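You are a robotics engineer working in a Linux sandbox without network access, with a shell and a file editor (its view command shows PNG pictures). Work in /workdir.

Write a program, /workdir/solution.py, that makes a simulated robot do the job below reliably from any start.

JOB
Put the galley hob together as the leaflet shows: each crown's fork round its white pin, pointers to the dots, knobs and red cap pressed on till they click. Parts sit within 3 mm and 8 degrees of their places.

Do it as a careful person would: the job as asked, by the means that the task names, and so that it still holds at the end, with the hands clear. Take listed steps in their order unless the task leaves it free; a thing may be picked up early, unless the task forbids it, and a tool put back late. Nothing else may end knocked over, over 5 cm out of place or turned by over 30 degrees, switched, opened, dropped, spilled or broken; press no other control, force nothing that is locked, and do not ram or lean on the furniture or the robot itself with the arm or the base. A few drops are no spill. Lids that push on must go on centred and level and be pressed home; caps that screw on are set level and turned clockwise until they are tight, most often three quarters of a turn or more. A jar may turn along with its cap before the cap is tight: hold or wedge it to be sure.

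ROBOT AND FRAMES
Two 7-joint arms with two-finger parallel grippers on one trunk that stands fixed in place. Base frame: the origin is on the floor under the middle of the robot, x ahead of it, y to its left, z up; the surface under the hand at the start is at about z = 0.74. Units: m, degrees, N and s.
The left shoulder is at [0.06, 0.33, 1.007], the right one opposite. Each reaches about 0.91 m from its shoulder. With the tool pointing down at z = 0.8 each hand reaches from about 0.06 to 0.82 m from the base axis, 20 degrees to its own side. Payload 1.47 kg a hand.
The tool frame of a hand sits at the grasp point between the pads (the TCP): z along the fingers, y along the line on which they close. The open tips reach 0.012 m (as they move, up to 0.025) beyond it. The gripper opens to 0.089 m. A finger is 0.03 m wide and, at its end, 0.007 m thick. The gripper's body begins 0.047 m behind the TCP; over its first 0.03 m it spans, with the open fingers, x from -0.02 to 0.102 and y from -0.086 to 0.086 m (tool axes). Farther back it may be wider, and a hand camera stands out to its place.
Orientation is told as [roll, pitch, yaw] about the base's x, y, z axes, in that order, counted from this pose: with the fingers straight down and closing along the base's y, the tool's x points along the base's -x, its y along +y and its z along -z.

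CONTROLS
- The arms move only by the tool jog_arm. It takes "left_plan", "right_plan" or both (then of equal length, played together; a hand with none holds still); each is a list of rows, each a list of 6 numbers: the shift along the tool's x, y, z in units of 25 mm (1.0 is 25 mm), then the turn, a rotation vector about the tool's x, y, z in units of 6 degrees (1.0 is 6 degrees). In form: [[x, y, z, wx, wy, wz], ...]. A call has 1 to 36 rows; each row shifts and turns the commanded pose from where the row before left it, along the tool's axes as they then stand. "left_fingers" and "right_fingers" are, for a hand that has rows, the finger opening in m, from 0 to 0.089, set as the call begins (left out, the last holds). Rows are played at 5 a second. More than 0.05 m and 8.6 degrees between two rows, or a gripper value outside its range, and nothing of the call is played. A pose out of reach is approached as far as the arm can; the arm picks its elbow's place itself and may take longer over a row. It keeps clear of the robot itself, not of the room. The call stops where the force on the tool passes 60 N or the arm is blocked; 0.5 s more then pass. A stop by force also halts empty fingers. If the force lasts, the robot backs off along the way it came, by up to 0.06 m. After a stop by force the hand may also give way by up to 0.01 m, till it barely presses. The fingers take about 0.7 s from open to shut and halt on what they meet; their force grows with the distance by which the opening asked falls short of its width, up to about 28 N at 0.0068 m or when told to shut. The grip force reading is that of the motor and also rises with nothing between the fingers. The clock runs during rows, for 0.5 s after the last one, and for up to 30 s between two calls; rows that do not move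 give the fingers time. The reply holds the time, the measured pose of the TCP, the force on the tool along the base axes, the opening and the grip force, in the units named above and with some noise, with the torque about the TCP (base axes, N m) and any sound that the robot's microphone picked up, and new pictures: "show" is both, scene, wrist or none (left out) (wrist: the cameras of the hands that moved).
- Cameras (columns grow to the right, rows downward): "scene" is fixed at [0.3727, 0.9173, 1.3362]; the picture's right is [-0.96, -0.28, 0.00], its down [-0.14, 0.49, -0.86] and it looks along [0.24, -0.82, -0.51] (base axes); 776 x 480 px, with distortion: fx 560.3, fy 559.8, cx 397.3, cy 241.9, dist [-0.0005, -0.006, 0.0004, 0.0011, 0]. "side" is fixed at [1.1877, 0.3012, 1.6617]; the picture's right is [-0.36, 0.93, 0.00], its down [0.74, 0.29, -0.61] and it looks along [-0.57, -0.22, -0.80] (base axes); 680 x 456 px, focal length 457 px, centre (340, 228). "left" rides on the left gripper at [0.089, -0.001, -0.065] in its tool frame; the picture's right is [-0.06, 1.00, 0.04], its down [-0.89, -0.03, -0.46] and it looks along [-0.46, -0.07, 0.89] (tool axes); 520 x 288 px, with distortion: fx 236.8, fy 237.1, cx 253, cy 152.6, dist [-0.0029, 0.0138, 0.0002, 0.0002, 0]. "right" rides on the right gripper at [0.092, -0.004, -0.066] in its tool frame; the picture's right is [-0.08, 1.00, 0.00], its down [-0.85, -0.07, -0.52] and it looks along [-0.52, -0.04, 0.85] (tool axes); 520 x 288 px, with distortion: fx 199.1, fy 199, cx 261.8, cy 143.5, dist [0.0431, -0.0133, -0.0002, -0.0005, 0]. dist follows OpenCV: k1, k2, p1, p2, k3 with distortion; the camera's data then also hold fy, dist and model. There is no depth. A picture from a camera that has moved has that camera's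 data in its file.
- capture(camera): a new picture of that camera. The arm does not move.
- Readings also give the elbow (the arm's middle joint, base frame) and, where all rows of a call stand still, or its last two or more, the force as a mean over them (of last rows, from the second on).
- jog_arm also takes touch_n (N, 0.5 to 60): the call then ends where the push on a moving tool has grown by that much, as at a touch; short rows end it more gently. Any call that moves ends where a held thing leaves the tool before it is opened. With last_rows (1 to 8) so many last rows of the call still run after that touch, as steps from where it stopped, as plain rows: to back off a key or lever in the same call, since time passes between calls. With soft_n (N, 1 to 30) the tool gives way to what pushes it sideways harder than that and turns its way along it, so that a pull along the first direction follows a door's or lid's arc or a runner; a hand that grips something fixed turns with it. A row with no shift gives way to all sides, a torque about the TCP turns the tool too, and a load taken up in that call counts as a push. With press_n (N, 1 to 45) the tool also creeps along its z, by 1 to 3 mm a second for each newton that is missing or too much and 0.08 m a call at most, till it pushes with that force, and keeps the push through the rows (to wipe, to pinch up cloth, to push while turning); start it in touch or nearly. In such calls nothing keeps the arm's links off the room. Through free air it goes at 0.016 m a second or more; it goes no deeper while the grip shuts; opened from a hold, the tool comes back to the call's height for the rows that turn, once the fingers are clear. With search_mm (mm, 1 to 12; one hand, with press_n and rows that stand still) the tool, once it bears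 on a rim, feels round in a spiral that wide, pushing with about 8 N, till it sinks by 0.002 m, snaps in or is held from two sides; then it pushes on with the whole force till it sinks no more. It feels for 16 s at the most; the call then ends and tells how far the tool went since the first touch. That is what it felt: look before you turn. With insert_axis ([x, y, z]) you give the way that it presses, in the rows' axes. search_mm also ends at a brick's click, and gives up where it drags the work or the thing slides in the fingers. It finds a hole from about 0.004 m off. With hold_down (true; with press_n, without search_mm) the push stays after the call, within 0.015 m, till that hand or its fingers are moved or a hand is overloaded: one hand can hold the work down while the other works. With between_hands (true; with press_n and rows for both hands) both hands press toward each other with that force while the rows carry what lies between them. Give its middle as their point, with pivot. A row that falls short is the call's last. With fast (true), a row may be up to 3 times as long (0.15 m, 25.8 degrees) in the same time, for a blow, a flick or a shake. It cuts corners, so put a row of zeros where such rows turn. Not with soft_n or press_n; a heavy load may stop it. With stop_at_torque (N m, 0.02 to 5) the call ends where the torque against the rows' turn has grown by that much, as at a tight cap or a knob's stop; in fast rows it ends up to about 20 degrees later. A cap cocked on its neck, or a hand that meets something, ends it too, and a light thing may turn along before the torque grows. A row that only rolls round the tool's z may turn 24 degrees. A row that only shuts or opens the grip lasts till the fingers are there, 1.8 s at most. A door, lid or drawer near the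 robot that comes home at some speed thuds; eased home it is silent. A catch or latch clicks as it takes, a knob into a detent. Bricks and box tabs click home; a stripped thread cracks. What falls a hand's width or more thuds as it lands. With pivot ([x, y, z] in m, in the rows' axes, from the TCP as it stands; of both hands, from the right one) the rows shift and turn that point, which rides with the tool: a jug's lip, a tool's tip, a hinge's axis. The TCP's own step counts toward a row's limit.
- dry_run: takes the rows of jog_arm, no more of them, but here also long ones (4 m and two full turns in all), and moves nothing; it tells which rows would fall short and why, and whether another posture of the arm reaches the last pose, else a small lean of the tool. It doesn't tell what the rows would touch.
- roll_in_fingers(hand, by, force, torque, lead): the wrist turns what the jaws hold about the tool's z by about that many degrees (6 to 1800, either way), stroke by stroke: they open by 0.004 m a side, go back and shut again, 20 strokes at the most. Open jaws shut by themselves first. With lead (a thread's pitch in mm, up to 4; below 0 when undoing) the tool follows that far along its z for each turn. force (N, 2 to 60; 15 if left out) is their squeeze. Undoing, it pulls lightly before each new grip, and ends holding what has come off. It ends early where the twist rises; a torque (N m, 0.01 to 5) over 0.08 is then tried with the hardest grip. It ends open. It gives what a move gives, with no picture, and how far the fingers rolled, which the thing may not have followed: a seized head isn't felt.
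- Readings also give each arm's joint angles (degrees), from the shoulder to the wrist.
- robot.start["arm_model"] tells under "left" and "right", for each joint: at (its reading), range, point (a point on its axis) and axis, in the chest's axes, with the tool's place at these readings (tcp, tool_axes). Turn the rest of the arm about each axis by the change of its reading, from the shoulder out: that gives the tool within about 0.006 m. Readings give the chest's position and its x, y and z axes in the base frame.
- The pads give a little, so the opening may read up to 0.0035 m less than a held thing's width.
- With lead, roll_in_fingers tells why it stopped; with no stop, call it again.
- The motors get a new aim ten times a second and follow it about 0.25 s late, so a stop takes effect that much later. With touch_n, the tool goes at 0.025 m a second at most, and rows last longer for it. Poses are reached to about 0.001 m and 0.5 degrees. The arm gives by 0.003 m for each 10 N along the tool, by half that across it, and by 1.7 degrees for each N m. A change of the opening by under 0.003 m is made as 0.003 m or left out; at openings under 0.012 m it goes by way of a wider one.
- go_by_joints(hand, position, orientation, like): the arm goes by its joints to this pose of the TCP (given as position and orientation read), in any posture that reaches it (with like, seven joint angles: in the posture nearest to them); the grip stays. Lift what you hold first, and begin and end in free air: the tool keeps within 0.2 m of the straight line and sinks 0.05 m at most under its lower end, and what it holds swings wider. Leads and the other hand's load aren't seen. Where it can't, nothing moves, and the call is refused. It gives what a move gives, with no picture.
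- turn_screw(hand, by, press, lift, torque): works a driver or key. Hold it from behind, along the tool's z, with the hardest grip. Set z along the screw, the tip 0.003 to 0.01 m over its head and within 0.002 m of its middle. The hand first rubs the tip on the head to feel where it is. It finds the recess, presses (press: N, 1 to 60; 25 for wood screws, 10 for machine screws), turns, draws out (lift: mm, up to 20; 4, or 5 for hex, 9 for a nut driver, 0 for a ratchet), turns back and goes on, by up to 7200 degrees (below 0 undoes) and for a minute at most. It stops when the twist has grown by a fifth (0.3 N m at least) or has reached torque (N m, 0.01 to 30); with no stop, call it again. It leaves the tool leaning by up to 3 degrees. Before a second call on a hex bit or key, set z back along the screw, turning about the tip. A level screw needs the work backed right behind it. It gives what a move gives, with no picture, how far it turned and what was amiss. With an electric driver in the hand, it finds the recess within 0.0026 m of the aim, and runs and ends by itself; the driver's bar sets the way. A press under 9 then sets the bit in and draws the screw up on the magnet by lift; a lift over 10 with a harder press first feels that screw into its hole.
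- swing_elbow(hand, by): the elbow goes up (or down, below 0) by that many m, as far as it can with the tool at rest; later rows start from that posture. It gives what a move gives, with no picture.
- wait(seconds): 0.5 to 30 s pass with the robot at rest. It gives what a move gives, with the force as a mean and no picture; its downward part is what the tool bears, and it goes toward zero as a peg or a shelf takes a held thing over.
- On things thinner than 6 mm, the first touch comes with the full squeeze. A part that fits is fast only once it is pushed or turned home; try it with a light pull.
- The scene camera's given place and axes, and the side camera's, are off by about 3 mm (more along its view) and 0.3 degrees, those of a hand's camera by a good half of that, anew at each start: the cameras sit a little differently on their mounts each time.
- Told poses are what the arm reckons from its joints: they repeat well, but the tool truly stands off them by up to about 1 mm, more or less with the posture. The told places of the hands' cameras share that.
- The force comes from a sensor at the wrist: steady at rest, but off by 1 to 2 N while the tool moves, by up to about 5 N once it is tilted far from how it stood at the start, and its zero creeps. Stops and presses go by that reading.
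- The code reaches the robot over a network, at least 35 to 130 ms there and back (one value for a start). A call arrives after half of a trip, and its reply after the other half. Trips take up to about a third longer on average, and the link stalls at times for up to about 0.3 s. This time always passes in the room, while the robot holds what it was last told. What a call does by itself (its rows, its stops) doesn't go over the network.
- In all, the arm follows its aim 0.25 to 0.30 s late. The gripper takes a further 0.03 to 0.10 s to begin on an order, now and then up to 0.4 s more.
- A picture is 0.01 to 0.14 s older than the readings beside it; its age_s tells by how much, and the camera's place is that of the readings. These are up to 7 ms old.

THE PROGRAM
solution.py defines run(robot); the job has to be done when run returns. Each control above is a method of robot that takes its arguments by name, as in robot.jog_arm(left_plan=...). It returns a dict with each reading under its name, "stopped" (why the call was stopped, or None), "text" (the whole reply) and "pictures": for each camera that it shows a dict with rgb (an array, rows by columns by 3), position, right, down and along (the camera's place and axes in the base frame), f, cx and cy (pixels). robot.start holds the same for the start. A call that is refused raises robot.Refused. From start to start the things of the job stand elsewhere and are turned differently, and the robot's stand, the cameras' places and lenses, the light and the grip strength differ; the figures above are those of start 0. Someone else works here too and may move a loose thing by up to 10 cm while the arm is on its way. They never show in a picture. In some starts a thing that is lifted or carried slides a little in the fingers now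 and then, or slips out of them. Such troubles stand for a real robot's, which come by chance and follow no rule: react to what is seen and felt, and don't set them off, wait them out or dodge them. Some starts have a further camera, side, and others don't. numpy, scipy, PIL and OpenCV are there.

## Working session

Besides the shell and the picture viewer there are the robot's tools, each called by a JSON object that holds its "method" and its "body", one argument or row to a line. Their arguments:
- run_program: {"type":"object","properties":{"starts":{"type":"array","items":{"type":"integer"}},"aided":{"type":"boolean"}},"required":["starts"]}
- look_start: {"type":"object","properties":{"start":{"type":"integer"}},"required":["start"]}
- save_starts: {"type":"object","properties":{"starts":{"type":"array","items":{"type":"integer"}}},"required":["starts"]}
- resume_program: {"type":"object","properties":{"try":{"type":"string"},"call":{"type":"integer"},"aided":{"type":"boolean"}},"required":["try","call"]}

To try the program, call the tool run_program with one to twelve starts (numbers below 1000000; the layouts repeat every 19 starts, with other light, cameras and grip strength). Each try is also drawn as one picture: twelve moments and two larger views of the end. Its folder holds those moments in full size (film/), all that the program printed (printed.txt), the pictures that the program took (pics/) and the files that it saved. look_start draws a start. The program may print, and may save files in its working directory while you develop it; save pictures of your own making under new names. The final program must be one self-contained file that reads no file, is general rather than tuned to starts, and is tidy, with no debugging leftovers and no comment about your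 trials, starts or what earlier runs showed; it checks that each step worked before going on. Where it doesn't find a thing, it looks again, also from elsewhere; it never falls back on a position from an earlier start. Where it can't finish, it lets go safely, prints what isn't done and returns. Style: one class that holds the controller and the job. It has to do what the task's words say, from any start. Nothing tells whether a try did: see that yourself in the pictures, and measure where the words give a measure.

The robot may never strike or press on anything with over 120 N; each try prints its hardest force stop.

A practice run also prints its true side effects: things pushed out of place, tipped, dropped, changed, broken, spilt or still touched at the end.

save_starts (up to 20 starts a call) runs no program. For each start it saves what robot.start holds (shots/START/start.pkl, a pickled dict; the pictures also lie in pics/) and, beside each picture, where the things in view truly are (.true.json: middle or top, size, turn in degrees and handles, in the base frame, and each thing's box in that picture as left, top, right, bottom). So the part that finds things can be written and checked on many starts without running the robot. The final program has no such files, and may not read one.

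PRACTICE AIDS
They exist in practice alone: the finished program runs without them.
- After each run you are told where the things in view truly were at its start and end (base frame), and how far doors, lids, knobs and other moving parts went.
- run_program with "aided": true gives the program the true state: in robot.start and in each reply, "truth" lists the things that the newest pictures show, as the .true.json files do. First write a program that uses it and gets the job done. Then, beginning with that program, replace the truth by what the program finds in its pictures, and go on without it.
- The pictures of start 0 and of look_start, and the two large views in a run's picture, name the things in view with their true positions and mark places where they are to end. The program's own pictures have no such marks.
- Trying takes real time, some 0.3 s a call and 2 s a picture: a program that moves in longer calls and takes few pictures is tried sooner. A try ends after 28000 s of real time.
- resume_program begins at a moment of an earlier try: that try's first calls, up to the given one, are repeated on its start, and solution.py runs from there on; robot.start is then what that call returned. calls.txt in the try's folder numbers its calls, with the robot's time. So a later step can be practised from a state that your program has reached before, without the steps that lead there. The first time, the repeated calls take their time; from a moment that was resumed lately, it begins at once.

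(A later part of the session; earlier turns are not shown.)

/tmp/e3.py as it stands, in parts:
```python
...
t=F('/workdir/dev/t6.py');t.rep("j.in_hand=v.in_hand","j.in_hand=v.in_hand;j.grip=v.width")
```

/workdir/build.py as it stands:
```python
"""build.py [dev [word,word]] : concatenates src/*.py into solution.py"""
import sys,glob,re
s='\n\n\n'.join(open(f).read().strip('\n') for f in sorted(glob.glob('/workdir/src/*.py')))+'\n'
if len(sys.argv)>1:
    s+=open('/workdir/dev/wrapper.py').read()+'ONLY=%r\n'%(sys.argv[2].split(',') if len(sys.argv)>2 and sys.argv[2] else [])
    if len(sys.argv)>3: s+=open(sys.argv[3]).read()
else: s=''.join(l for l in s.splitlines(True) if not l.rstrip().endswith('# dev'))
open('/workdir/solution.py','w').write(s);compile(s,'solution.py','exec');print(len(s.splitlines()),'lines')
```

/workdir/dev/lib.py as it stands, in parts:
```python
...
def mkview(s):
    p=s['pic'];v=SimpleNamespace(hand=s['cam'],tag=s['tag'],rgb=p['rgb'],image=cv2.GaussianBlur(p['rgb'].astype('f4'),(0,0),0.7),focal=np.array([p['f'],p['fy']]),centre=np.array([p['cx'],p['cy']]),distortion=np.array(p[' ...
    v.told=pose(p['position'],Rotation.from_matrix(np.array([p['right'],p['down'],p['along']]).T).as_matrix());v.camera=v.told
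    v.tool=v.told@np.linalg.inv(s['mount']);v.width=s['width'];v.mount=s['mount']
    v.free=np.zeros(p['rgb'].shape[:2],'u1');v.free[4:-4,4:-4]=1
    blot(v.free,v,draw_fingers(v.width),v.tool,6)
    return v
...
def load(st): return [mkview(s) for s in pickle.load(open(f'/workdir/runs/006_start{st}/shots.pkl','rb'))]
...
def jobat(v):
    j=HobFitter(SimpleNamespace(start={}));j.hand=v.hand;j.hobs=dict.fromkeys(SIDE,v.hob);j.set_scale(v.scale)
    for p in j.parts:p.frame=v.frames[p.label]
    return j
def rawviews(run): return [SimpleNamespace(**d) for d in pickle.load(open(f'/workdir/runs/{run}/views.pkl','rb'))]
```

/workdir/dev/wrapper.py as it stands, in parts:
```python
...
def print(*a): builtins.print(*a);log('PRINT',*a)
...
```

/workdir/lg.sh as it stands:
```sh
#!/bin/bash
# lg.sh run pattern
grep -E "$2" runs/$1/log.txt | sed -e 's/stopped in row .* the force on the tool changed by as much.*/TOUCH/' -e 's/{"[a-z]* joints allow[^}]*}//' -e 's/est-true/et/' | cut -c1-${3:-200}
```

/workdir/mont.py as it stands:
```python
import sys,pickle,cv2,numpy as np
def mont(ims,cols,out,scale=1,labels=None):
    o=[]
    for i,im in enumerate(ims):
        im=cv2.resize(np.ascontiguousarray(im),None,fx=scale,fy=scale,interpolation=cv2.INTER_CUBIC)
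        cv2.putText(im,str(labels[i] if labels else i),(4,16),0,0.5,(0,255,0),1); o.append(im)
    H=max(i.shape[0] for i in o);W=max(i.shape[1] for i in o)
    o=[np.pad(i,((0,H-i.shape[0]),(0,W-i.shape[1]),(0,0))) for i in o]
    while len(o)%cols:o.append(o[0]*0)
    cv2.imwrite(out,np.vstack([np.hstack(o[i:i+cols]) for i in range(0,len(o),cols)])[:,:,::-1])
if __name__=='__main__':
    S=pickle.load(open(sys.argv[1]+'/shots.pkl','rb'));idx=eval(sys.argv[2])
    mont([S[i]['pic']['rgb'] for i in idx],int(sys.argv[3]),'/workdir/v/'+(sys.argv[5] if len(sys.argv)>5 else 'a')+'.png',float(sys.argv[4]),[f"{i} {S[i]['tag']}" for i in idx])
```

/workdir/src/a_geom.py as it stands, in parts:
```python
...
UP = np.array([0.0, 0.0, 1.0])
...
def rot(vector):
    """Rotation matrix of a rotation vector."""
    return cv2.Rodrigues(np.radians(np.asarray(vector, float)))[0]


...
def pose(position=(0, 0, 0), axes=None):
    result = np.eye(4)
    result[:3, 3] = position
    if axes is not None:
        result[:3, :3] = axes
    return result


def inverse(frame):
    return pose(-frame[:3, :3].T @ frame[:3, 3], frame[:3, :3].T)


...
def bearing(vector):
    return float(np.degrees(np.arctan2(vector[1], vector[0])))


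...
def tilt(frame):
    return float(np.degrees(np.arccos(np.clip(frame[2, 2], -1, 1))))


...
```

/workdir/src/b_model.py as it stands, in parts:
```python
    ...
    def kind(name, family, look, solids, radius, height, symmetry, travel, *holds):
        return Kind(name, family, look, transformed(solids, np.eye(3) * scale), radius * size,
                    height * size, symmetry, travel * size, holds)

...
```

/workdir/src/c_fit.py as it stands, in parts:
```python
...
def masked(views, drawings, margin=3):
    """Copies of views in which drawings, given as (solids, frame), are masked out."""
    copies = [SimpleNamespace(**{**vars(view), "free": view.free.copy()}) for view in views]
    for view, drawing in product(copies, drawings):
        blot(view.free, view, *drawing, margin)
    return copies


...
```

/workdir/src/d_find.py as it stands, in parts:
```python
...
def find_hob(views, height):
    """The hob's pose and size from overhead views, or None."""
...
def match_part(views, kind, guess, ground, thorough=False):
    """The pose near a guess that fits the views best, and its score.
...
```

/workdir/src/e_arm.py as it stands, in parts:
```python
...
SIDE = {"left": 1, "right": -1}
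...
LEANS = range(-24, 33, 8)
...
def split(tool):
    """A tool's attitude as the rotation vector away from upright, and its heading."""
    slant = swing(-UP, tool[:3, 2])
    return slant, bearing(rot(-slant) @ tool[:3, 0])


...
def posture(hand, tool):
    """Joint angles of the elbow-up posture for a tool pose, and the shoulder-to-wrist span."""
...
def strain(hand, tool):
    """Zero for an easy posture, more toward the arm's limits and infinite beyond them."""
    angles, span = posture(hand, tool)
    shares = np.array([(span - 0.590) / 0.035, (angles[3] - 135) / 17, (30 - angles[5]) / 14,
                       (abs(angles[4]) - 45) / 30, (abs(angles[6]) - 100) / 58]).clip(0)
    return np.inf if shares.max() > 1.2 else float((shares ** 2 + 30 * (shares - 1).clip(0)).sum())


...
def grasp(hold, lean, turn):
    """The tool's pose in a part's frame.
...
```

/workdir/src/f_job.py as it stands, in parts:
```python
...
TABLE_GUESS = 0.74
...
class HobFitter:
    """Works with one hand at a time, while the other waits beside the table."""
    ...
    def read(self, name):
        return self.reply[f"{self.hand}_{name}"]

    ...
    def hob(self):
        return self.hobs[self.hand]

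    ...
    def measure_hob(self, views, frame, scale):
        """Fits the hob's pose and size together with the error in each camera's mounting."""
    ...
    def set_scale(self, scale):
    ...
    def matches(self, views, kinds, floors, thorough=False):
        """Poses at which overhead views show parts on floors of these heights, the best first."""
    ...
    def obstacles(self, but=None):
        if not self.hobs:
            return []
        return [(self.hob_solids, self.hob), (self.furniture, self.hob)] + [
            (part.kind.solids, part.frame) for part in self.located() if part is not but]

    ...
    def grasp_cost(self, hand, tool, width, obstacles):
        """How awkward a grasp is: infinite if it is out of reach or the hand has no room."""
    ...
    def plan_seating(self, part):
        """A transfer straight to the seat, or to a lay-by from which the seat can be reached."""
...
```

View /workdir/runs/017_start117/film.png

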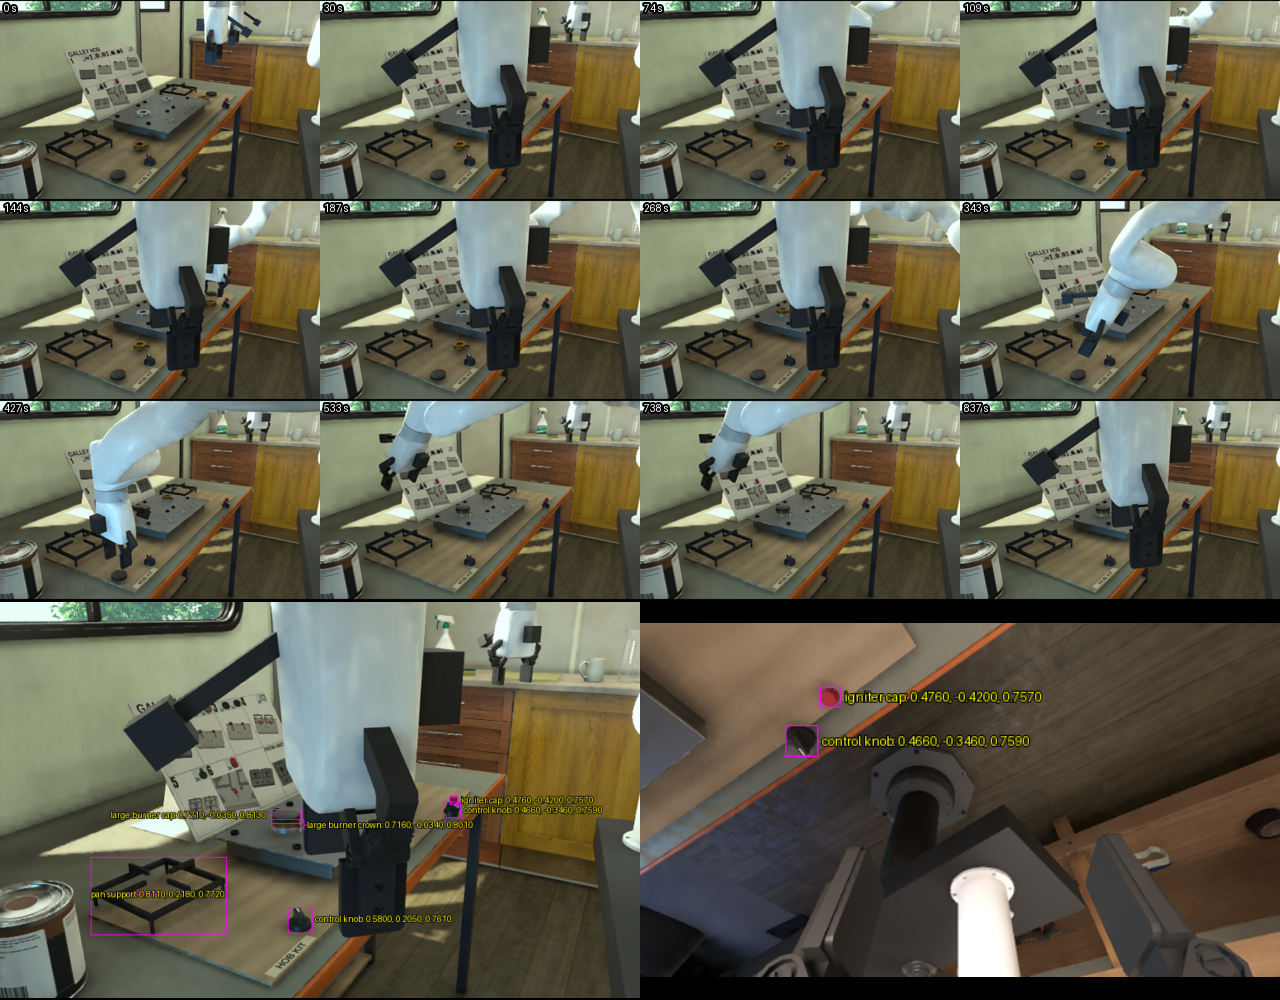

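```bash
cd /workdir; cp solution.py /workdir/dev/solution_017.py; cat dev/t9.py; cat dev/lib.py; cat dev/wrapper.py; tail -5 runs/017_start117/calls.txt; grep -c . runs/017_start117/calls.txt
```

```text
# planner on mixed layouts
import os;os.environ['OMP_NUM_THREADS']=os.environ['OPENBLAS_NUM_THREADS']='1'
import sys;A=sys.argv;sys.argv=A[:1]
exec(open('/workdir/dev/t4.py').read())
from multiprocessing import Pool
S=[s for s in range(19) if s!=12];J={s:job(s) for s in S}
def make(i):
    r=np.random.default_rng(i);a,b=J[r.choice(S)],J[r.choice(S)]
    j=HobFitter(SimpleNamespace(start={}));j.hobs=dict.fromkeys(SIDE,nudged(a.hob,r.normal(0,1,6)*[10,25,5,0,0,2]));j.set_scale(b.scale)
    for p,q in zip(j.parts,b.parts):
        p.frame=j.hob@inverse(b.hob)@q.frame@pose(axes=rot(UP*(r.normal(0,4) if p.kind.family=='support' else r.uniform(0,360))))
    return j
def one(i):
    j=make(i);out=[]
    for p in j.parts:
        o=[];at=p.frame[:2,3].round(2);worst=0
        for n in range(4):
            try:b=j.plan(p)
            except RuntimeError:o.append('NONE');break
            j.hand=b.hand;p.frame=j.hob@b.place;o.append('%s%.0f'%(b.hand[0],b.cost));worst=max(worst,b.cost)
            p.frame=pose([*p.frame[:2,3],j.hob[2,3]],rot(swing(p.frame[:3,2],UP))@p.frame[:3,:3])
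            if b.final:break
        if len(o)>2 or 'NONE' in o or worst>10:out.append((i,p.label,at.tolist(),j.hob[:2,3].round(2).tolist(),o))
        p.frame=j.hob@p.seat
    return out
if len(A)>1:
  print(np.array([[*j.hob[:3,3],bearing(j.hob[:3,0]),j.scale] for j in J.values()]).T.round(2))
  for o in Pool(2).map(one,range(int(A[1])),1):
    for x in o:print(*x)
import sys,pickle,time,glob;sys.path.insert(0,'/workdir')
from mont import mont
for f in sorted(glob.glob('/workdir/src/*.py')):exec(compile(open(f).read(),f,'exec'))
np.set_printoptions(precision=2,suppress=True,linewidth=170)
def mkview(s):
    p=s['pic'];v=SimpleNamespace(hand=s['cam'],tag=s['tag'],rgb=p['rgb'],image=cv2.GaussianBlur(p['rgb'].astype('f4'),(0,0),0.7),focal=np.array([p['f'],p['fy']]),centre=np.array([p['cx'],p['cy']]),distortion=np.array(p['dist']),truth=s.get('truth'))
    v.told=pose(p['position'],Rotation.from_matrix(np.array([p['right'],p['down'],p['along']]).T).as_matrix());v.camera=v.told
    v.tool=v.told@np.linalg.inv(s['mount']);v.width=s['width'];v.mount=s['mount']
    v.free=np.zeros(p['rgb'].shape[:2],'u1');v.free[4:-4,4:-4]=1
    blot(v.free,v,draw_fingers(v.width),v.tool,6)
    return v
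STARTS=(0,1,2,3,5,6,9,12,33,17)
def load(st): return [mkview(s) for s in pickle.load(open(f'/workdir/runs/006_start{st}/shots.pkl','rb'))]
def draw(v,solids,T,size=None,z=2,at=None,im=None):
    if im is None:
        im=cv2.resize(v.rgb,None,fx=z,fy=z,interpolation=cv2.INTER_CUBIC)
        m=cv2.resize(v.free,None,fx=z,fy=z,interpolation=cv2.INTER_NEAREST);im[cv2.morphologyEx(m,cv2.MORPH_GRADIENT,np.ones((2,2)))>0]=(255,0,255)
    for look,(P,u,n) in outline(v,solids,inverse(v.camera)@T,2).items():
        for q in u:
            y,x=int((q[1]+.5)*z),int((q[0]+.5)*z);k=int(z>=3);im[y-k:y+1,x-k:x+1]=(0,255,0) if look!='brass' else (0,90,255)
    if size:
        c=(pixels(v,T[:3,3] if at is None else at)+.5)*z;im=cv2.getRectSubPix(im,(size*z+1,size*z+1),tuple(np.round(c)))
    return im
NAMES={'large burner crown':('large crown',-90,(5.6,0,11.5)),'small burner crown':('small crown',-90,(5.5,0,11.5)),'large burner cap':('large cap',0,(0,0,7.6)),'small burner cap':('small cap',0,(0,0,7.6)),'control knob':('knob',90,(0,0,12)),'igniter cap':('red cap',0,(0,0,8)),'pan support':('pan support',0,(0,0,24))}
def log(*a,**k):pass
def views(run):
    V=[]
    for d in pickle.load(open(f'/workdir/runs/{run}/views.pkl','rb')):
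        v=SimpleNamespace(**d);v.rgb=cv2.imdecode(np.frombuffer(v.png,'u1'),1);v.image=cv2.GaussianBlur(v.rgb.astype('f4'),(0,0),0.7)
        v.free=np.zeros(v.rgb.shape[:2],'u1');v.free[4:-4,4:-4]=1;blot(v.free,v,draw_fingers(v.width),v.tool,5);v.png=None;V.append(v)
    return V
def kindof(v,label): return [k for n,k in draw_kinds(v.scale).items() if n in label][0]
def unslim(d):
    v=SimpleNamespace(**d);v.rgb=cv2.imdecode(np.frombuffer(v.png,'u1'),1);v.image=cv2.GaussianBlur(v.rgb.astype('f4'),(0,0),0.7)
    v.free=np.zeros(v.rgb.shape[:2],'u1');v.free[4:-4,4:-4]=1;blot(v.free,v,draw_fingers(v.width),v.tool,4);return v
def jobat(v):
    j=HobFitter(SimpleNamespace(start={}));j.hand=v.hand;j.hobs=dict.fromkeys(SIDE,v.hob);j.set_scale(v.scale)
    for p in j.parts:p.frame=v.frames[p.label]
    return j
def rawviews(run): return [SimpleNamespace(**d) for d in pickle.load(open(f'/workdir/runs/{run}/views.pkl','rb'))]


# ---- development wrapper
import pickle, time, traceback, builtins
_LOG=open('log.txt','w');_VIEWS=[];_T0=time.time();_R=[None]
_NAMES={'large burner crown':('large crown',-90,(5.6,0,11.5)),'small burner crown':('small crown',-90,(5.5,0,11.5)),'large burner cap':('large cap',0,(0,0,7.6)),'small burner cap':('small cap',0,(0,0,7.6)),'control knob':('knob',90,(0,0,12)),'igniter cap':('red cap',0,(0,0,8)),'pan support':('pan support',0,(0,0,24))}
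def _f(x):
    if isinstance(x,np.ndarray) and x.shape==(4,4): return '<%.4f %.4f %.4f b%.1f t%.1f>'%(*x[:3,3],bearing(x[:3,0]),tilt(x))
    if isinstance(x,(np.ndarray,list,tuple)): return '['+' '.join(_f(y) for y in x)+']'
    if isinstance(x,float): return '%.4f'%x if 0.003<abs(x)<0.09 and round(x,4)==x else '%.2f'%x if abs(x)<10 else '%.1f'%x
    return str(x)
def log(*a,goal=None,at=None,q=None):
    if goal is not None: a+=('%.3f %.3f %.3f h%.0f l%.0f'%(*goal[:3,3],split(goal)[1],length(split(goal)[0])),'err',(at-goal)[:3,3]/MM,rotvec(at@inverse(goal)),[int(x) for x in q])
    builtins.print(*map(_f,a),file=_LOG,flush=True)
def print(*a): builtins.print(*a);log('PRINT',*a)
def keep(job,view,picture):
    d={k:v for k,v in vars(view).items() if k not in('image','free')}
    d.update(png=cv2.imencode('.png',np.asarray(picture['rgb']))[1].tobytes(),tool=job.tool,width=job.read('gripper_width'),call=_R[0].n,truth=job.reply.get('truth'),held=job.held and job.held.label,in_hand=job.in_hand,
      frames={p.label:p.frame for p in job.parts},hob=job.hobs.get(job.hand),scale=job.scale)
    log('     view',len(_VIEWS));_VIEWS.append(d)
def truth_error(job,kind,frame):
    T=[t for t in job.reply.get('truth') or [] if _NAMES.get(t['name'],[0])[0]==kind.name]
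    if not T:return ''
    _,dy,c=_NAMES[T[0]['name']];p=apply(frame,np.array(c)*MM*job.scale)
    t=min(T,key=lambda t:length(p-t['centre']))
    return 'est-true '+_f((p-t['centre'])/MM)+(' yaw %.1f'%wrap(bearing(frame[:3,0])-t['yaw']-dy,kind.symmetry) if kind.symmetry else '')+' tilt %.0f/%s'%(tilt(frame),t['tilt'])
def truth_hob(job,frame):
    for t in job.reply.get('truth') or []:
        if t['name']=='hob pan': return 'hob-true '+_f((frame[:2,3]-t['centre'][:2])/MM)+' %.1f'%wrap(bearing(frame[:3,0])-t['yaw']-90)
    return ''
def skip(part): return bool(ONLY) and not any(w in part.label for w in ONLY)
class _Spy:
    def __init__(s,r): s.r=r;s.start=r.start;s.Refused=r.Refused;s.n=0;s.keys=set(r.start)
    def __getattr__(s,name):
        def call(**k):
            r=getattr(s.r,name)(**k);s.n+=1
            extra={x:r[x] for x in r if x not in s.keys and 'mean force' not in x and 'joints allow' not in x and x!='truth' and 'stop' not in x}
            if r['stopped'] or extra or name!='jog_arm' or 'press_n' in k: log('    call',s.n,r['clock'],name,{x:v for x,v in k.items() if 'plan' not in x and x not in('like','insert_axis')},(r['stopped'] or '').split('; the commanded')[0].replace('the force on the tool changed by as much as was asked','TOUCH')[:230],extra or '')
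            s.clock=r['clock'];return r
        return call
def run(robot):
    _R[0]=_Spy(robot)
    try: HobFitter(_R[0]).run()
    except Exception: print(traceback.format_exc()[-900:])
    pickle.dump(_VIEWS,open('views.pkl','wb'));print('calls',_R[0].n,'views',len(_VIEWS),'clock',_R[0].clock,'real %.0f cpu %.0f'%(time.time()-_T0,time.process_time()))
268 827.6 s jog_arm
269 830.9 s jog_arm
270 832.5 s jog_arm
271 833.3 s jog_arm
272 837.4 s jog_arm
272
```

```bash
cd /workdir && cat dev/t4.py; cat > dev/t10.py <<'E'
import sys;A=sys.argv;sys.argv=A[:1]
exec(open('/workdir/dev/t4.py').read())
j=HobFitter(SimpleNamespace(start={}));sc=0.182/0.196
j.hobs=dict.fromkeys(SIDE,pose([0.679,-0.122,0.801-0.0126*sc],rot(UP*-7)));j.set_scale(sc)
for p in j.parts[:4]:p.frame=j.hob@p.seat
p=j.parts[4];p.frame=pose([0.811,0.218,0.772-0.024*sc],rot(UP*-13))
j.parts[5].frame=pose([0.724,-0.439,0.772-0.024*sc],rot(UP*173))
for name,fr in(('pick',p.frame),('seat',j.hob@p.seat)):
  for hi,hold in enumerate(p.kind.holds):
    for turn in hold.turns:
      for hand in SIDE:
        row=[]
        for lean in LEANS:
            tool=fr@grasp(hold,lean,turn);a,s=posture(hand,tool)
            row.append('%5.1f/%5.1f %.3f'%(strain(hand,tool),j.grasp_cost(hand,tool,hold.width,j.obstacles(p)),s))
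        if any('inf/' not in r for r in row):print(name,hi,turn,hand,*row[::1],sep='|')
print(j.plan_seating(p)[:2])
E
python3 dev/t10.py
```

```text
# offline planner on true layouts: t4.py word starts
exec(open('/workdir/dev/lib.py').read())
import json
def job(st):
    T={}
    for f in glob.glob(f'shots/{st}/**/*.true.json',recursive=True):
        d=json.load(open(f));d=d if isinstance(d,list) else d['things']
        for t in d:
            if 'centre' in t:T[(t['name'],round(t['centre'][1],2))]=t
    T=list(T.values());h=[t for t in T if t['name']=='hob pan'][0];sc=max(h['size'][:2])/0.4
    j=HobFitter(SimpleNamespace(start={}));j.hobs=dict.fromkeys(SIDE,pose(np.array(h['centre'])+UP*.009*sc,rot(UP*(h['yaw']+90))));j.set_scale(sc)
    for t in sorted(T,key=lambda t:-t['centre'][1]):
        if t['name'] in NAMES:
            n,dy,c=NAMES[t['name']];p=[p for p in j.parts if p.kind.name==n and p.frame is None][0]
            R=rot(UP*(t['yaw']+dy));p.frame=pose(np.array(t['centre'])-R@np.array(c)*MM*sc,R)
    return j
if __name__=='__main__' and len(sys.argv)>2:
  for st in eval(sys.argv[2]):
    try:j=job(st);o=[];t0=time.time()
    except IndexError:print(st,"no truth");continue
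    for p in j.parts:
        if p.frame is not None and sys.argv[1] in p.label:
            try:b=j.plan(p);j.hand=b.hand;o.append('%s%s %d/%d/%d %.1f'%(b.hand[0],'' if b.final else '*',split(p.frame@b.grasp)[1],180-tilt(b.grasp),b.width/MM,b.cost))
            except RuntimeError:o.append('NONE')
        p.frame=j.hob@p.seat
    print(st,' | '.join(o),'%.0fs'%(time.time()-t0))
pick|0|0|left|  inf/  inf 0.796|  inf/  inf 0.758|  inf/  inf 0.719|  inf/  inf 0.690|  inf/  inf 0.662|  3.3/  4.2 0.627|  0.0/  1.0 0.596|  0.8/  1.9 0.569
pick|1|0|left|  inf/  inf 0.790|  inf/  inf 0.751|  inf/  inf 0.712|  inf/  inf 0.683|  inf/  inf 0.654|  0.7/  0.7 0.619|  0.0/  0.0 0.587|  3.9/  3.9 0.560
pick|1|180|left|  5.5/  6.4 0.596|  9.8/ 10.7 0.627|  inf/  inf 0.662|  inf/  inf 0.690|  inf/  inf 0.719|  inf/  inf 0.758|  inf/  inf 0.796|  inf/  inf 0.834
seat|0|0|left|  inf/  inf 0.770|  inf/  inf 0.734|  inf/  inf 0.697|  inf/  inf 0.668|  inf/  inf 0.641|  0.2/  1.7 0.607|  0.0/  1.5 0.576|  0.3/  1.8 0.551
seat|0|0|right|  inf/  inf 0.767|  inf/  inf 0.735|  inf/  inf 0.702|  inf/  inf 0.677|  inf/  inf 0.654|  1.0/  2.4 0.624|  0.1/  1.5 0.599|  0.0/  1.5 0.577
seat|0|90|left|  0.3/  1.7 0.608|  0.6/  2.1 0.618|  6.2/  7.6 0.631|  inf/  inf 0.642|  inf/  inf 0.654|  inf/  inf 0.670|  inf/  inf 0.688|  inf/  inf 0.706
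seat|0|90|right|  inf/  inf 0.676|  inf/  inf 0.653|  6.1/  7.6 0.631|  0.5/  1.7 0.614|  0.1/  1.5 0.598|  0.0/  1.5 0.580|  0.0/  1.5 0.565|  0.0/  1.5 0.554
seat|0|180|left|  1.1/  2.5 0.615|  inf/  inf 0.644|  inf/  inf 0.676|  inf/  inf 0.702|  inf/  inf 0.730|  inf/  inf 0.765|  inf/  inf 0.800|  inf/  inf 0.835
seat|0|180|right|  0.3/  1.8 0.546|  0.5/  2.0 0.574|  0.9/  2.3 0.605|  6.5/  7.7 0.630|  inf/  inf 0.657|  inf/  inf 0.692|  inf/  inf 0.726|  inf/  inf 0.760
seat|1|0|left|  inf/  inf 0.800|  inf/  inf 0.765|  inf/  inf 0.730|  inf/  inf 0.702|  inf/  inf 0.676|  inf/  inf 0.644|  0.5/  2.0 0.615|  0.0/  1.5 0.590
seat|1|0|right|  inf/  inf 0.726|  inf/  inf 0.692|  inf/  inf 0.657|  5.7/  6.9 0.630|  0.2/  1.6 0.605|  0.0/  1.5 0.574|  0.0/  1.5 0.546|  0.1/  1.6 0.525
seat|1|180|left|  0.7/  2.2 0.576|  1.2/  2.7 0.607|  inf/  inf 0.641|  inf/  inf 0.668|  inf/  inf 0.697|  inf/  inf 0.734|  inf/  inf 0.770|  inf/  inf 0.806
seat|1|180|right|  0.3/  1.8 0.599|  1.4/  2.9 0.624|  inf/  inf 0.654|  inf/  inf 0.677|  inf/  inf 0.702|  inf/  inf 0.735|  inf/  inf 0.767|  inf/  inf 0.799
seat|1|270|left|  inf/  inf 0.688|  inf/  inf 0.670|  inf/  inf 0.654|  inf/  inf 0.642|  6.1/  7.6 0.631|  0.6/  2.1 0.618|  0.3/  1.7 0.608|  0.1/  1.6 0.600
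seat|1|270|right|  0.0/  1.5 0.565|  0.0/  1.5 0.580|  0.2/  1.6 0.598|  0.6/  1.9 0.614|  6.4/  7.9 0.631|  inf/  inf 0.653|  inf/  inf 0.676|  inf/  inf 0.699
(np.float64(4.0988182858638105), 'left')
```

```bash
cd /workdir && python3 build.py dev
```

```text
1595 lines
```

{"method": "run_program", "body": {
  "starts": [117],
  "aided": true
}}

```text
start 117: the program ran to its end; ended at 718 s after 227 calls; force stops 0; side effects: none; picture: runs/018_start117/film.png
truly, at the start (base frame, m): large burner crown middle [0.573, -0.372, 0.761], turned -117.0 degrees; large burner cap middle [0.565, -0.483, 0.757], turned -7.0 degrees; pan support middle [0.724, -0.439, 0.772], turned 173.0 degrees; small burner crown middle [0.636, 0.146, 0.761], turned -77.0 degrees; small burner cap middle [0.625, 0.3, 0.757], turned 114.0 degrees; pan support middle [0.811, 0.218, 0.772], turned -13.0 degrees; control knob middle [0.466, -0.346, 0.759], turned 60.0 degrees; control knob middle [0.58, 0.205, 0.761], turned -137.0 degrees; igniter cap middle [0.476, -0.42, 0.757], turned -116.0 degrees; hob pan middle [0.679, -0.122, 0.781], turned -97.0 degrees; hob kit board middle [0.667, -0.121, 0.747], turned -97.0 degrees; light bulb box middle [0.614, -0.688, 0.803], turned 100.0 degrees
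truly, at the end (base frame, m): large burner crown middle [0.716, -0.034, 0.801], turned -97.0 degrees; large burner cap middle [0.721, -0.035, 0.813], turned -38.0 degrees; pan support middle [0.7, -0.217, 0.812], turned -97.0 degrees; small burner crown middle [0.694, -0.216, 0.801], turned -96.0 degrees; small burner cap middle [0.699, -0.216, 0.813], turned 103.0 degrees; pan support middle [0.72, -0.035, 0.812], turned -97.0 degrees; control knob middle [0.576, -0.202, 0.803], turned -97.0 degrees; control knob middle [0.598, -0.02, 0.803], turned -97.0 degrees; igniter cap middle [0.587, -0.111, 0.8], turned -127.0 degrees; light bulb box middle [0.614, -0.688, 0.803], turned 100.0 degrees
small cap: it slipped out of the fingers
The hob is put together.
calls 227 views 114 clock 718.3 real 873 cpu 49
```

```bash
cd /workdir && ls runs/017_start117/ && ls runs/017_start117/pics | grep png | tr '\n' ' ' | sed 's/.png//g; s/_left/L/g; s/_right/R/g'; echo; cat runs/017_start117/pics/005_*.json | head -c 900; echo; ./lg.sh 018_start117 "^match|measured left pan|plan left pan" 150 | head -40
```

```text
calls.txt
film
film.png
pics
printed.txt
solution.py
000L 000R 000_scene 000_side 004R 006R 007R 008R 010R 011R 014L 015L 017L 018L 019L 021L 022L 024L 025L 026L 029L 033R 035R 038R 039R 041R 042R 044R 045R 047R 049R 051R 052R 054R 055R 056R 058R 071R 072R 073R 075R 081R 087R 089R 090R 091R 093R 094R 095R 096R 097R 099R 105R 110R 112R 113R 114R 115R 116R 118R 124R 129R 130R 132R 134L 135L 137L 139L 145L 146L 147L 148L 150L 152L 154L 159L 160L 162L 163L 164L 165L 166L 178R 179R 180R 182R 187R 188R 193R 194R 195R 199L 200L 201L 204L 205L 207L 208L 209L 210L 212L 213L 214L 215L 216L 217L 220L 221L 222L 223L 224L 225L 227L 228L 230L 231L 232L 233L 235L 236L 237L 238L 239L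 240L 243L 244L 245L 246L 247L 248L 250L 251L 252L 253L 255L 256L 258L 259L 260L 261L 262L 263L 266L 267L 269L 270L 271L 272L 274L 275L 276L 277L 278L 279L 281L 282L 284L 285L 286L 287L 289L 290L 291L 292L 293L 294L 296L 297L 299L 300L 301L 302L 304L 305L 306L 307L 308L 309L 311L 312L 314L 315L 316L 317L 

match pan support <0.7251 -0.4400 0.7507 b83.0 t0.3> 0.93 et [1.01 -0.92 1.07] yaw 0.0 tilt 0/0
match red cap <0.4763 -0.4207 0.7497 b-24.1 t0.0> 0.89 et [0.31 -0.66 0.18] tilt 0/0
match small cap <0.6257 0.3005 0.7500 b102.4 t0.0> 0.88 et [0.73 0.51 0.12] tilt 0/0
match knob <0.5800 0.2054 0.7502 b-48.0 t0.0> 0.86 et [-0.03 0.43 0.36] yaw -1.0 tilt 0/0
match pan support <0.8110 0.2192 0.7512 b77.2 t0.0> 0.83 et [-0.03 1.16 1.63] yaw 0.2 tilt 0/0
match large cap <0.5653 -0.4836 0.7504 b89.8 t0.0> 0.82 et [0.33 -0.58 0.52] tilt 0/0
match knob <0.4695 -0.3471 0.7488 b150.1 t17.4> 0.76 et [0.17 -0.44 0.44] yaw 0.1 tilt 17/17
match small crown <0.6413 0.1478 0.7503 b-167.5 t0.0> 0.71 et [0.34 0.72 0.01] yaw -0.5 tilt 0/0
match large crown <0.5780 -0.3750 0.7498 b152.5 t0.0> 0.64 et [0.38 -0.61 -0.46] yaw -0.5 tilt 0/0
match small cap <0.4691 -0.3410 0.7454 b-148.1 t20.7> 0.61 et [-158.0 -642.3 -4.99] tilt 21/0
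match small cap <0.5760 0.2028 0.7437 b-176.1 t0.0> 0.41 et [-49.0 -97.2 -6.22] tilt 0/0
match small cap <0.6425 0.1494 0.7458 b149.5 t0.0> 0.38 et [17.5 -150.6 -4.10] tilt 0/0
match large cap <0.6050 -0.7358 0.7515 b167.2 t26.7> 0.37 et [36.9 -252.1 0.83] tilt 27/0
match small cap <0.6010 -0.7463 0.7439 b78.6 t0.0> 0.32 et [-24.0 -1046.3 -6.03] tilt 0/0
match large cap <0.6263 0.3046 0.7320 b118.9 t0.0> 0.31 et [61.3 787.6 -17.9] tilt 0/0
match knob <0.5961 -0.7362 0.7612 b8.2 t0.0> 0.28 et [130.1 -390.2 13.4] yaw -141.8 tilt 0/17
match knob <0.6235 0.2970 0.7557 b-48.4 t0.0> 0.25 et [43.5 92.0 5.87] yaw -1.4 tilt 0/0
match red cap <0.4688 -0.0899 0.7514 b2.9 t25.3> 0.24 et [-4.03 330.2 1.11] tilt 25/0
match red cap <0.4671 -0.1097 0.7522 b4.5 t25.6> 0.23 et [-5.68 310.5 1.93] tilt 26/0
match small crown <0.5836 -0.3697 0.7494 b165.4 t0.0> 0.22 et [-57.4 -514.4 -0.91] yaw -27.6 tilt 0/0
match large cap <0.4100 -0.2446 0.7521 b89.5 t0.0> 0.22 et [-155.0 238.4 2.15] tilt 0/0
match large crown <0.6377 0.1453 0.7363 b-68.3 t0.0> 0.20 et [66.6 512.5 -13.9] yaw 138.7 tilt 0/0
match small cap <0.6103 0.1495 0.7499 b102.1 t1.7> 0.86 et [0.24 0.67 -0.02] tilt 2/0
match small cap <0.6102 0.1499 0.7676 b86.4 t178.5> 0.67 et [0.21 0.75 3.48] tilt 179/0
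match small cap <0.7156 -0.0294 0.8157 b124.5 t66.9> 0.37 et [102.0 -173.0 61.5] tilt 67/0
match small cap <0.5762 0.2076 0.7468 b-42.2 t0.0> 0.35 et [-33.8 58.6 -3.15] tilt 0/0
match small cap <0.4255 -0.0215 0.7690 b-31.1 t39.3> 0.35 et [-180.6 -172.8 17.5] tilt 39/0
match small cap <0.5898 0.2058 0.7804 b-144.7 t53.1> 0.32 et [-24.8 53.5 27.6] tilt 53/0
match small cap <0.4150 0.3509 0.7557 b-175.0 t16.3> 0.25 et [-197.0 201.8 5.53] tilt 16/0
match small cap <0.3565 -0.0665 0.7703 b46.9 t86.2> 0.18 et [-248.6 -210.3 13.8] tilt 86/0
  plan left pan support left <-0.0465 -0.0002 0.0606 b-90.0 t156.0> True <0.0304 0.0914 0.0000 b0.0 t0.0> 4.46
  measured left pan support left <0.8107 0.2191 0.7502 b77.2 t0.0> 0.93 et [-0.29 1.05 0.62] yaw 0.2 tilt 0/0
  plan left pan support left <-0.0465 -0.0032 0.0598 b-90.0 t164.0> True <0.0304 0.0914 0.0000 b0.0 t0.0> 4.22
  measured left pan support left <0.7203 -0.0341 0.7893 b-7.1 t0.2> 0.85 et [0.37 0.92 -0.27] yaw -0.1 tilt 0/0cat: 'runs/017_start117/pics/005_*.json': No such file or directory
```

```bash
cd /workdir && cat runs/017_start117/pics/004_right.json | head -c 700; echo; cat > dev/t11.py <<'E'
exec(open('/workdir/dev/lib.py').read())
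import json
ref=rawviews('018_start117');M={v.hand:inverse(v.tool)@v.told for v in ref}
def pic(n,run='017_start117',width=0.089):
    f=glob.glob(f'/workdir/runs/{run}/pics/{n:03d}_*.png')[0];hand=f.split('_')[-1][:-4];p=json.load(open(f[:-4]+'.json'))
    p['rgb']=cv2.imread(f)[...,::-1].copy()
    return mkview(dict(pic=p,cam=hand,tag=n,mount=M[hand],width=width))
j=jobat(ref[60]);lens={v.hand:inverse(v.told)@v.camera for v in ref[30:]}
def cal(v):v.camera=v.told@lens[v.hand];return v
def show(fr):return '<%.4f %.4f %.4f b%.1f t%.1f>'%(*fr[:3,3],bearing(fr[:3,0]),tilt(fr))
def truth_error(*a):return ''
def log(*a,**k):print(*[show(x) if isinstance(x,np.ndarray) and x.shape==(4,4) else round(x,2) if isinstance(x,float) else x for x in a])
S=[cal(pic(n)) for n in (4,6,7,8,10,11,14,15,17,18,19,21)]
for p in j.parts:p.frame=None
j.matches(S,{p.kind.name:p.kind for p in j.parts}.values(),[j.board_height])
k=j.parts[4].kind
fr=pose([.811,.2192,.7512],rot(UP*77))
for ns in ((243,244,245),(246,247,248),(315,316,317)):
    fr,s=match_part(masked([cal(pic(n)) for n in ns],j.hob_top),k,fr,j.ground,True);print(ns,show(fr),s)
mont([pic(n).rgb for n in (236,237,238,239,240,243,244,245,246,247,248,250)],'v/a.png') if 0 else None
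ims=[cv2.resize(pic(n).rgb,None,fx=.62,fy=.62,interpolation=cv2.INTER_AREA) for n in (204,205,207,208,209,210,212,213,214,215,216,217,220,221,222,223)]
cv2.imwrite('v/a.png',np.vstack([np.hstack(ims[i:i+4]) for i in range(0,16,4)])[...,::-1])
E
python3 dev/t11.py
```

```text
{"position": [0.6234, -0.6064, 1.0838], "right": [-0.0382, -0.9991, -0.0162], "down": [-0.9826, 0.0346, 0.1822], "along": [-0.1815, 0.0229, -0.9832], "f": 229.3, "cx": 264.7, "cy": 141.7, "fy": 228.9, "dist": [0.046, -0.0009, 0.0001, 0.0016, 0], "model": "radial", "age_s": 0.046}
match pan support <0.7251 -0.4399 0.7508 b83.0 t0.3> 0.94 
match red cap <0.4765 -0.4205 0.7501 b14.8 t0.0> 0.89 
match small cap <0.6257 0.3005 0.7500 b99.3 t0.0> 0.89 
match knob <0.5798 0.2054 0.7501 b-49.1 t0.0> 0.86 
match large cap <0.5653 -0.4836 0.7505 b99.5 t0.0> 0.83 
match pan support <0.8107 0.2193 0.7513 b77.2 t0.2> 0.82 
match knob <0.4699 -0.3467 0.7492 b150.1 t18.2> 0.73 
match small crown <0.6413 0.1478 0.7503 b-167.8 t0.0> 0.68 
match large crown <0.5782 -0.3749 0.7500 b152.6 t0.0> 0.64 
match small cap <0.4693 -0.3411 0.7456 b-150.8 t21.1> 0.6 
match small cap <0.5749 0.2076 0.7354 b162.1 t0.0> 0.35 
match large cap <0.6259 0.3045 0.7318 b131.2 t0.0> 0.33 
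match small cap <0.5699 -0.4779 0.7495 b-52.1 t0.0> 0.32 
match red cap <0.4713 -0.0803 0.7539 b13.4 t30.3> 0.27 
match small crown <0.5826 -0.3690 0.7492 b167.0 t0.0> 0.24 
match large cap <0.4159 -0.0903 0.7621 b135.7 t0.0> 0.24 
match knob <0.6276 0.2969 0.7568 b-160.4 t0.0> 0.23 
match small cap <0.4186 -0.2546 0.7527 b116.7 t18.2> 0.22 
match large cap <0.4080 0.2308 0.7554 b-72.8 t0.0> 0.22 
match large cap <0.6363 0.1510 0.7410 b-52.6 t0.0> 0.21 
(243, 244, 245) <0.8109 0.2192 0.7505 b77.1 t0.0> 0.9262920578859589
(246, 247, 248) <0.8107 0.2192 0.7501 b77.1 t0.1> 0.9281313668391189
(315, 316, 317) <0.8106 0.2191 0.7501 b77.2 t0.1> 0.9276275667468492
```

View /workdir/v/a.png

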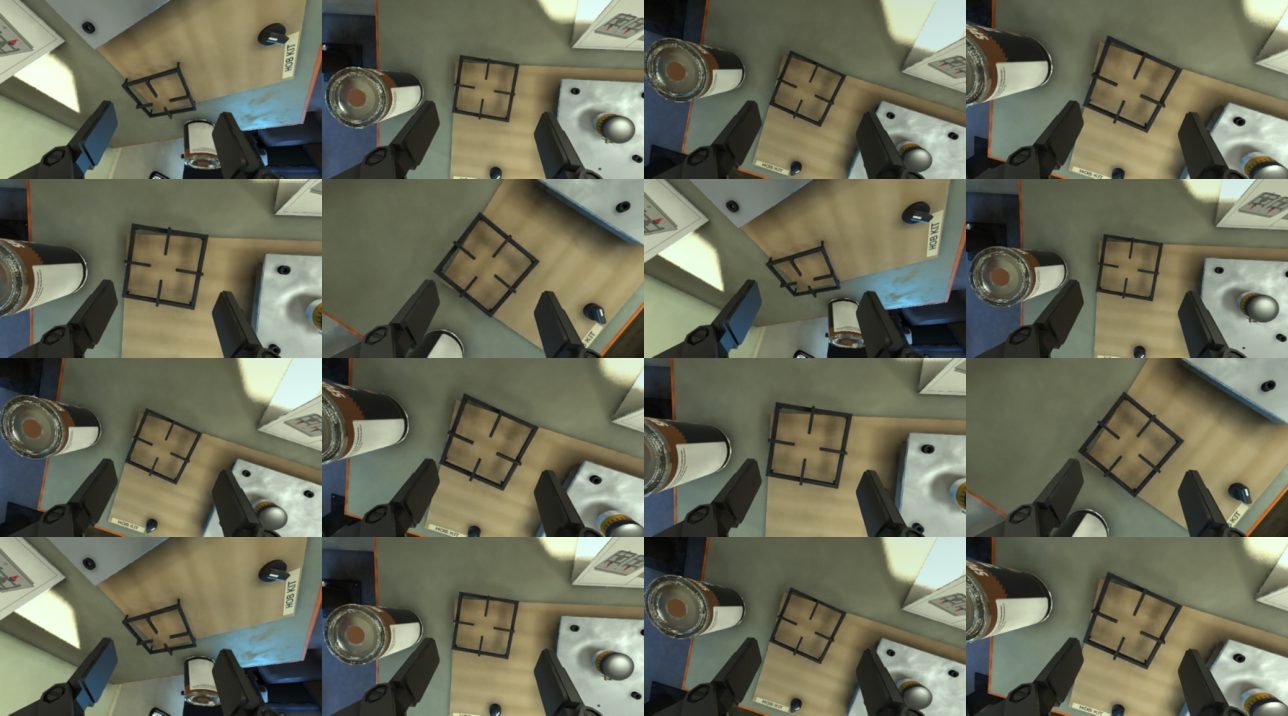

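```bash
cd /workdir && sed -n '1,/^S=/p' dev/t11.py > dev/t12.py && cat >> dev/t12.py <<'E'
S=[pic(n) for n in (4,6,7,8,10,11,14,15,17,18,19,21)]
found=find_hob(S,TABLE_GUESS+.052)
q={'left':[22,24,25,26,29],'right':[33,35,38,39,41]}
j.hobs=dict.fromkeys(SIDE,found[0]);j.set_scale(found[1]);j.hand='left'
for p in j.parts:p.frame=None
j.use=lambda h:setattr(j,'hand',h);j.look=lambda *a:pic(q[j.hand].pop(0))
j.measure_hob(S,*found)
for h in SIDE:print(h,show(j.hobs[h]))
for seated_by in SIDE:
    for p in j.parts[:4]:p.frame=j.hobs[seated_by]@p.seat
    j.hand='left';j.parts[4].frame=pose([.8107,.2192,.7501],rot(UP*77.1))
    print(seated_by,j.plan_seating(j.parts[4])[:2])
E
python3 dev/t12.py
```

```text
calibrated left [ 0.33  1.76  2.19  0.02 -0.03  0.12 -0.51  0.17 -0.91  0.78 -0.19  0.09  0.18] [np.float64(0.9324105319446527)]
calibrated right [ 0.94  1.14  3.35  0.09 -0.08  0.09 -0.3  -1.37 -1.51 -2.7  -0.13 -0.04  0.04] [np.float64(0.9324105319446527), np.float64(0.9344408075529449)]
left <0.6798 -0.1215 0.7898 b-6.9 t0.1>
right <0.6804 -0.1222 0.7910 b-7.0 t0.1>
left (np.float64(4.056762843275832), 'left')
right (np.float64(4.580602997700225), 'left')
```

```bash
cd /workdir && cat > dev/pl.py <<'E'
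import sys,glob,json,numpy as np,cv2
run=sys.argv[1]
if len(sys.argv)==2:
    for f in sorted(glob.glob(f'runs/{run}/pics/*.json')):
        p=json.load(open(f))
        if 'along' in p:
            e,a=np.array(p['position']),np.array(p['along']);t=e+a*(0.78-e[2])/a[2]
            print(f.split('/')[-1][:5],'%.2f,%.2f,%.2f'%(t[0],t[1],e[2]),end=' | ')
else:
    ns=eval(sys.argv[2]);z=float(sys.argv[3]) if len(sys.argv)>3 else .62;w=int(2.5/z)
    ims=[cv2.resize(cv2.imread(glob.glob(f'runs/{run}/pics/{n:03d}_*.png')[0]),None,fx=z,fy=z,interpolation=cv2.INTER_AREA) for n in ns]
    for im,n in zip(ims,ns):cv2.putText(im,str(n),(3,14),0,.5,(0,255,255),1)
    ims+=[0*ims[0]]*(-len(ims)%w)
    cv2.imwrite('v/a.png',np.vstack([np.hstack(ims[i:i+w]) for i in range(0,len(ims),w)]))
E
python3 dev/pl.py 017_start116 | tr '|' '\n' | tail -75 | tr '\n' '|'
```

```text
 167_l 0.51,0.40,0.91 | 168_l 0.51,0.41,0.85 | 174_l 0.76,-0.13,0.89 | 183_l 0.71,-0.07,1.00 | 184_l 0.71,-0.07,1.01 | 185_l 0.72,-0.07,1.01 | 187_l 0.73,0.37,0.97 | 188_l 0.73,0.38,1.01 | 189_l 0.73,0.38,0.97 | 192_l 0.67,0.37,0.91 | 197_l 0.72,0.35,1.01 | 198_l 0.73,0.38,1.07 | 199_l 0.72,0.40,1.01 | 201_l 0.73,0.38,0.97 | 202_l 0.73,0.38,1.01 | 203_l 0.73,0.37,0.97 | 204_l 0.68,0.36,0.92 | 210_l 0.67,0.17,0.94 | 215_l 0.69,0.10,1.02 | 216_l 0.69,0.12,1.05 | 217_l 0.71,0.15,1.01 | 219_r 0.78,-0.30,1.01 | 221_r 0.78,-0.30,1.01 | 222_r 0.78,-0.30,1.00 | 224_r 0.74,-0.30,0.92 | 228_r 0.68,-0.09,0.94 | 234_r 0.71,-0.09,1.03 | 235_r 0.72,-0.07,1.05 | 236_r 0.72,-0.04,0.99 | 239_l 0.50,0.30,0.92 | 240_l 0.50,0.31,0.95 | 241_l 0.50,0.32,0.92 | 242_l 0.51,0.30,0.89 | 247_l 0.56,0.10,0.92 | 257_l 0.55,0.10,0.92 | 267_l 0.55,0.11,0.92 | 276_l 0.55,0.10,0.92 | 286_l 0.55,0.11,0.92 | 295_l 0.55,0.10,0.92 | 305_l 0.55,0.10,0.92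 | 312_l 0.51,0.28,1.01 | 313_l 0.51,0.31,1.06 | 314_l 0.51,0.34,1.01 | 315_l 0.50,0.32,0.92 | 317_l 0.50,0.31,0.95 | 318_l 0.50,0.30,0.92 | 319_l 0.51,0.30,0.87 | 323_l 0.53,0.10,0.89 | 324_l 0.52,0.10,0.89 | 333_l 0.54,0.09,0.96 | 334_l 0.55,0.11,1.00 | 337_l 0.55,0.12,0.96 | 339_r 0.58,-0.40,0.92 | 340_r 0.58,-0.39,0.95 | 341_r 0.59,-0.38,0.92 | 343_r 0.58,-0.37,0.89 | 347_r 0.58,-0.10,0.92 | 358_r 0.57,-0.08,0.97 | 359_r 0.58,-0.09,1.00 | 360_r 0.58,-0.11,0.97 | 361_r 0.51,-0.15,0.92 | 362_r 0.52,-0.16,0.95 | 363_r 0.52,-0.17,0.92 | 364_r 0.54,-0.18,0.88 | 368_r 0.57,-0.00,0.91 | 378_r 0.56,0.01,0.96 | 379_r 0.56,0.00,0.99 | 380_r 0.57,-0.00,0.96 | 391_r 0.55,0.02,0.96 | 392_r 0.56,0.01,0.99 | 393_r 0.57,-0.00,0.96 | 394_r 0.67,0.02,1.04 | 395_r 0.67,0.02,1.09 | 397_r 0.67,0.03,1.01 | 
```

```bash
cd /workdir && python3 dev/pl.py 017_start116 "242,247,257,267,305,324" 1.2; sed -n '205,290p' runs/017_start116/calls.txt | awk '{printf "%s:%s ",$1,$2}'
```

```text
205:666.9 206:669.1 207:686.4 208:688.6 209:690.0 210:691.4 211:692.9 212:694.7 213:697.7 214:699.9 215:702.1 216:719.3 217:721.5 218:722.8 219:724.1 220:725.7 221:728.4 222:730.1 223:732.3 224:734.5 225:743.1 226:745.3 227:746.6 228:748.0 229:749.5 230:750.7 231:753.9 232:756.1 233:758.3 234:767.8 235:770.0 236:771.2 237:772.4 238:774.0 239:776.8 240:778.5 241:780.7 242:782.9 243:790.8 244:793.0 245:794.2 246:795.4 247:796.7 248:799.6 249:801.1 250:803.3 251:805.5 252:814.5 253:816.8 254:818.0 255:819.2 256:824.8 257:829.0 258:830.5 259:831.5 260:832.7 261:833.9 262:836.5 263:840.1 264:843.8 265:875.4 266:880.2 267:882.8 268:886.2 269:889.1 270:890.3 271:892.7 272:900.0 273:901.3 274:902.6 275:906.1 276:908.3 277:910.5 278:912.7 279:915.0 280:916.0 281:917.2 282:920.0 283:924.4 284:926.1 285:929.1 286:934.5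 287:937.8 288:940.8 289:945.3 290:946.7 
```

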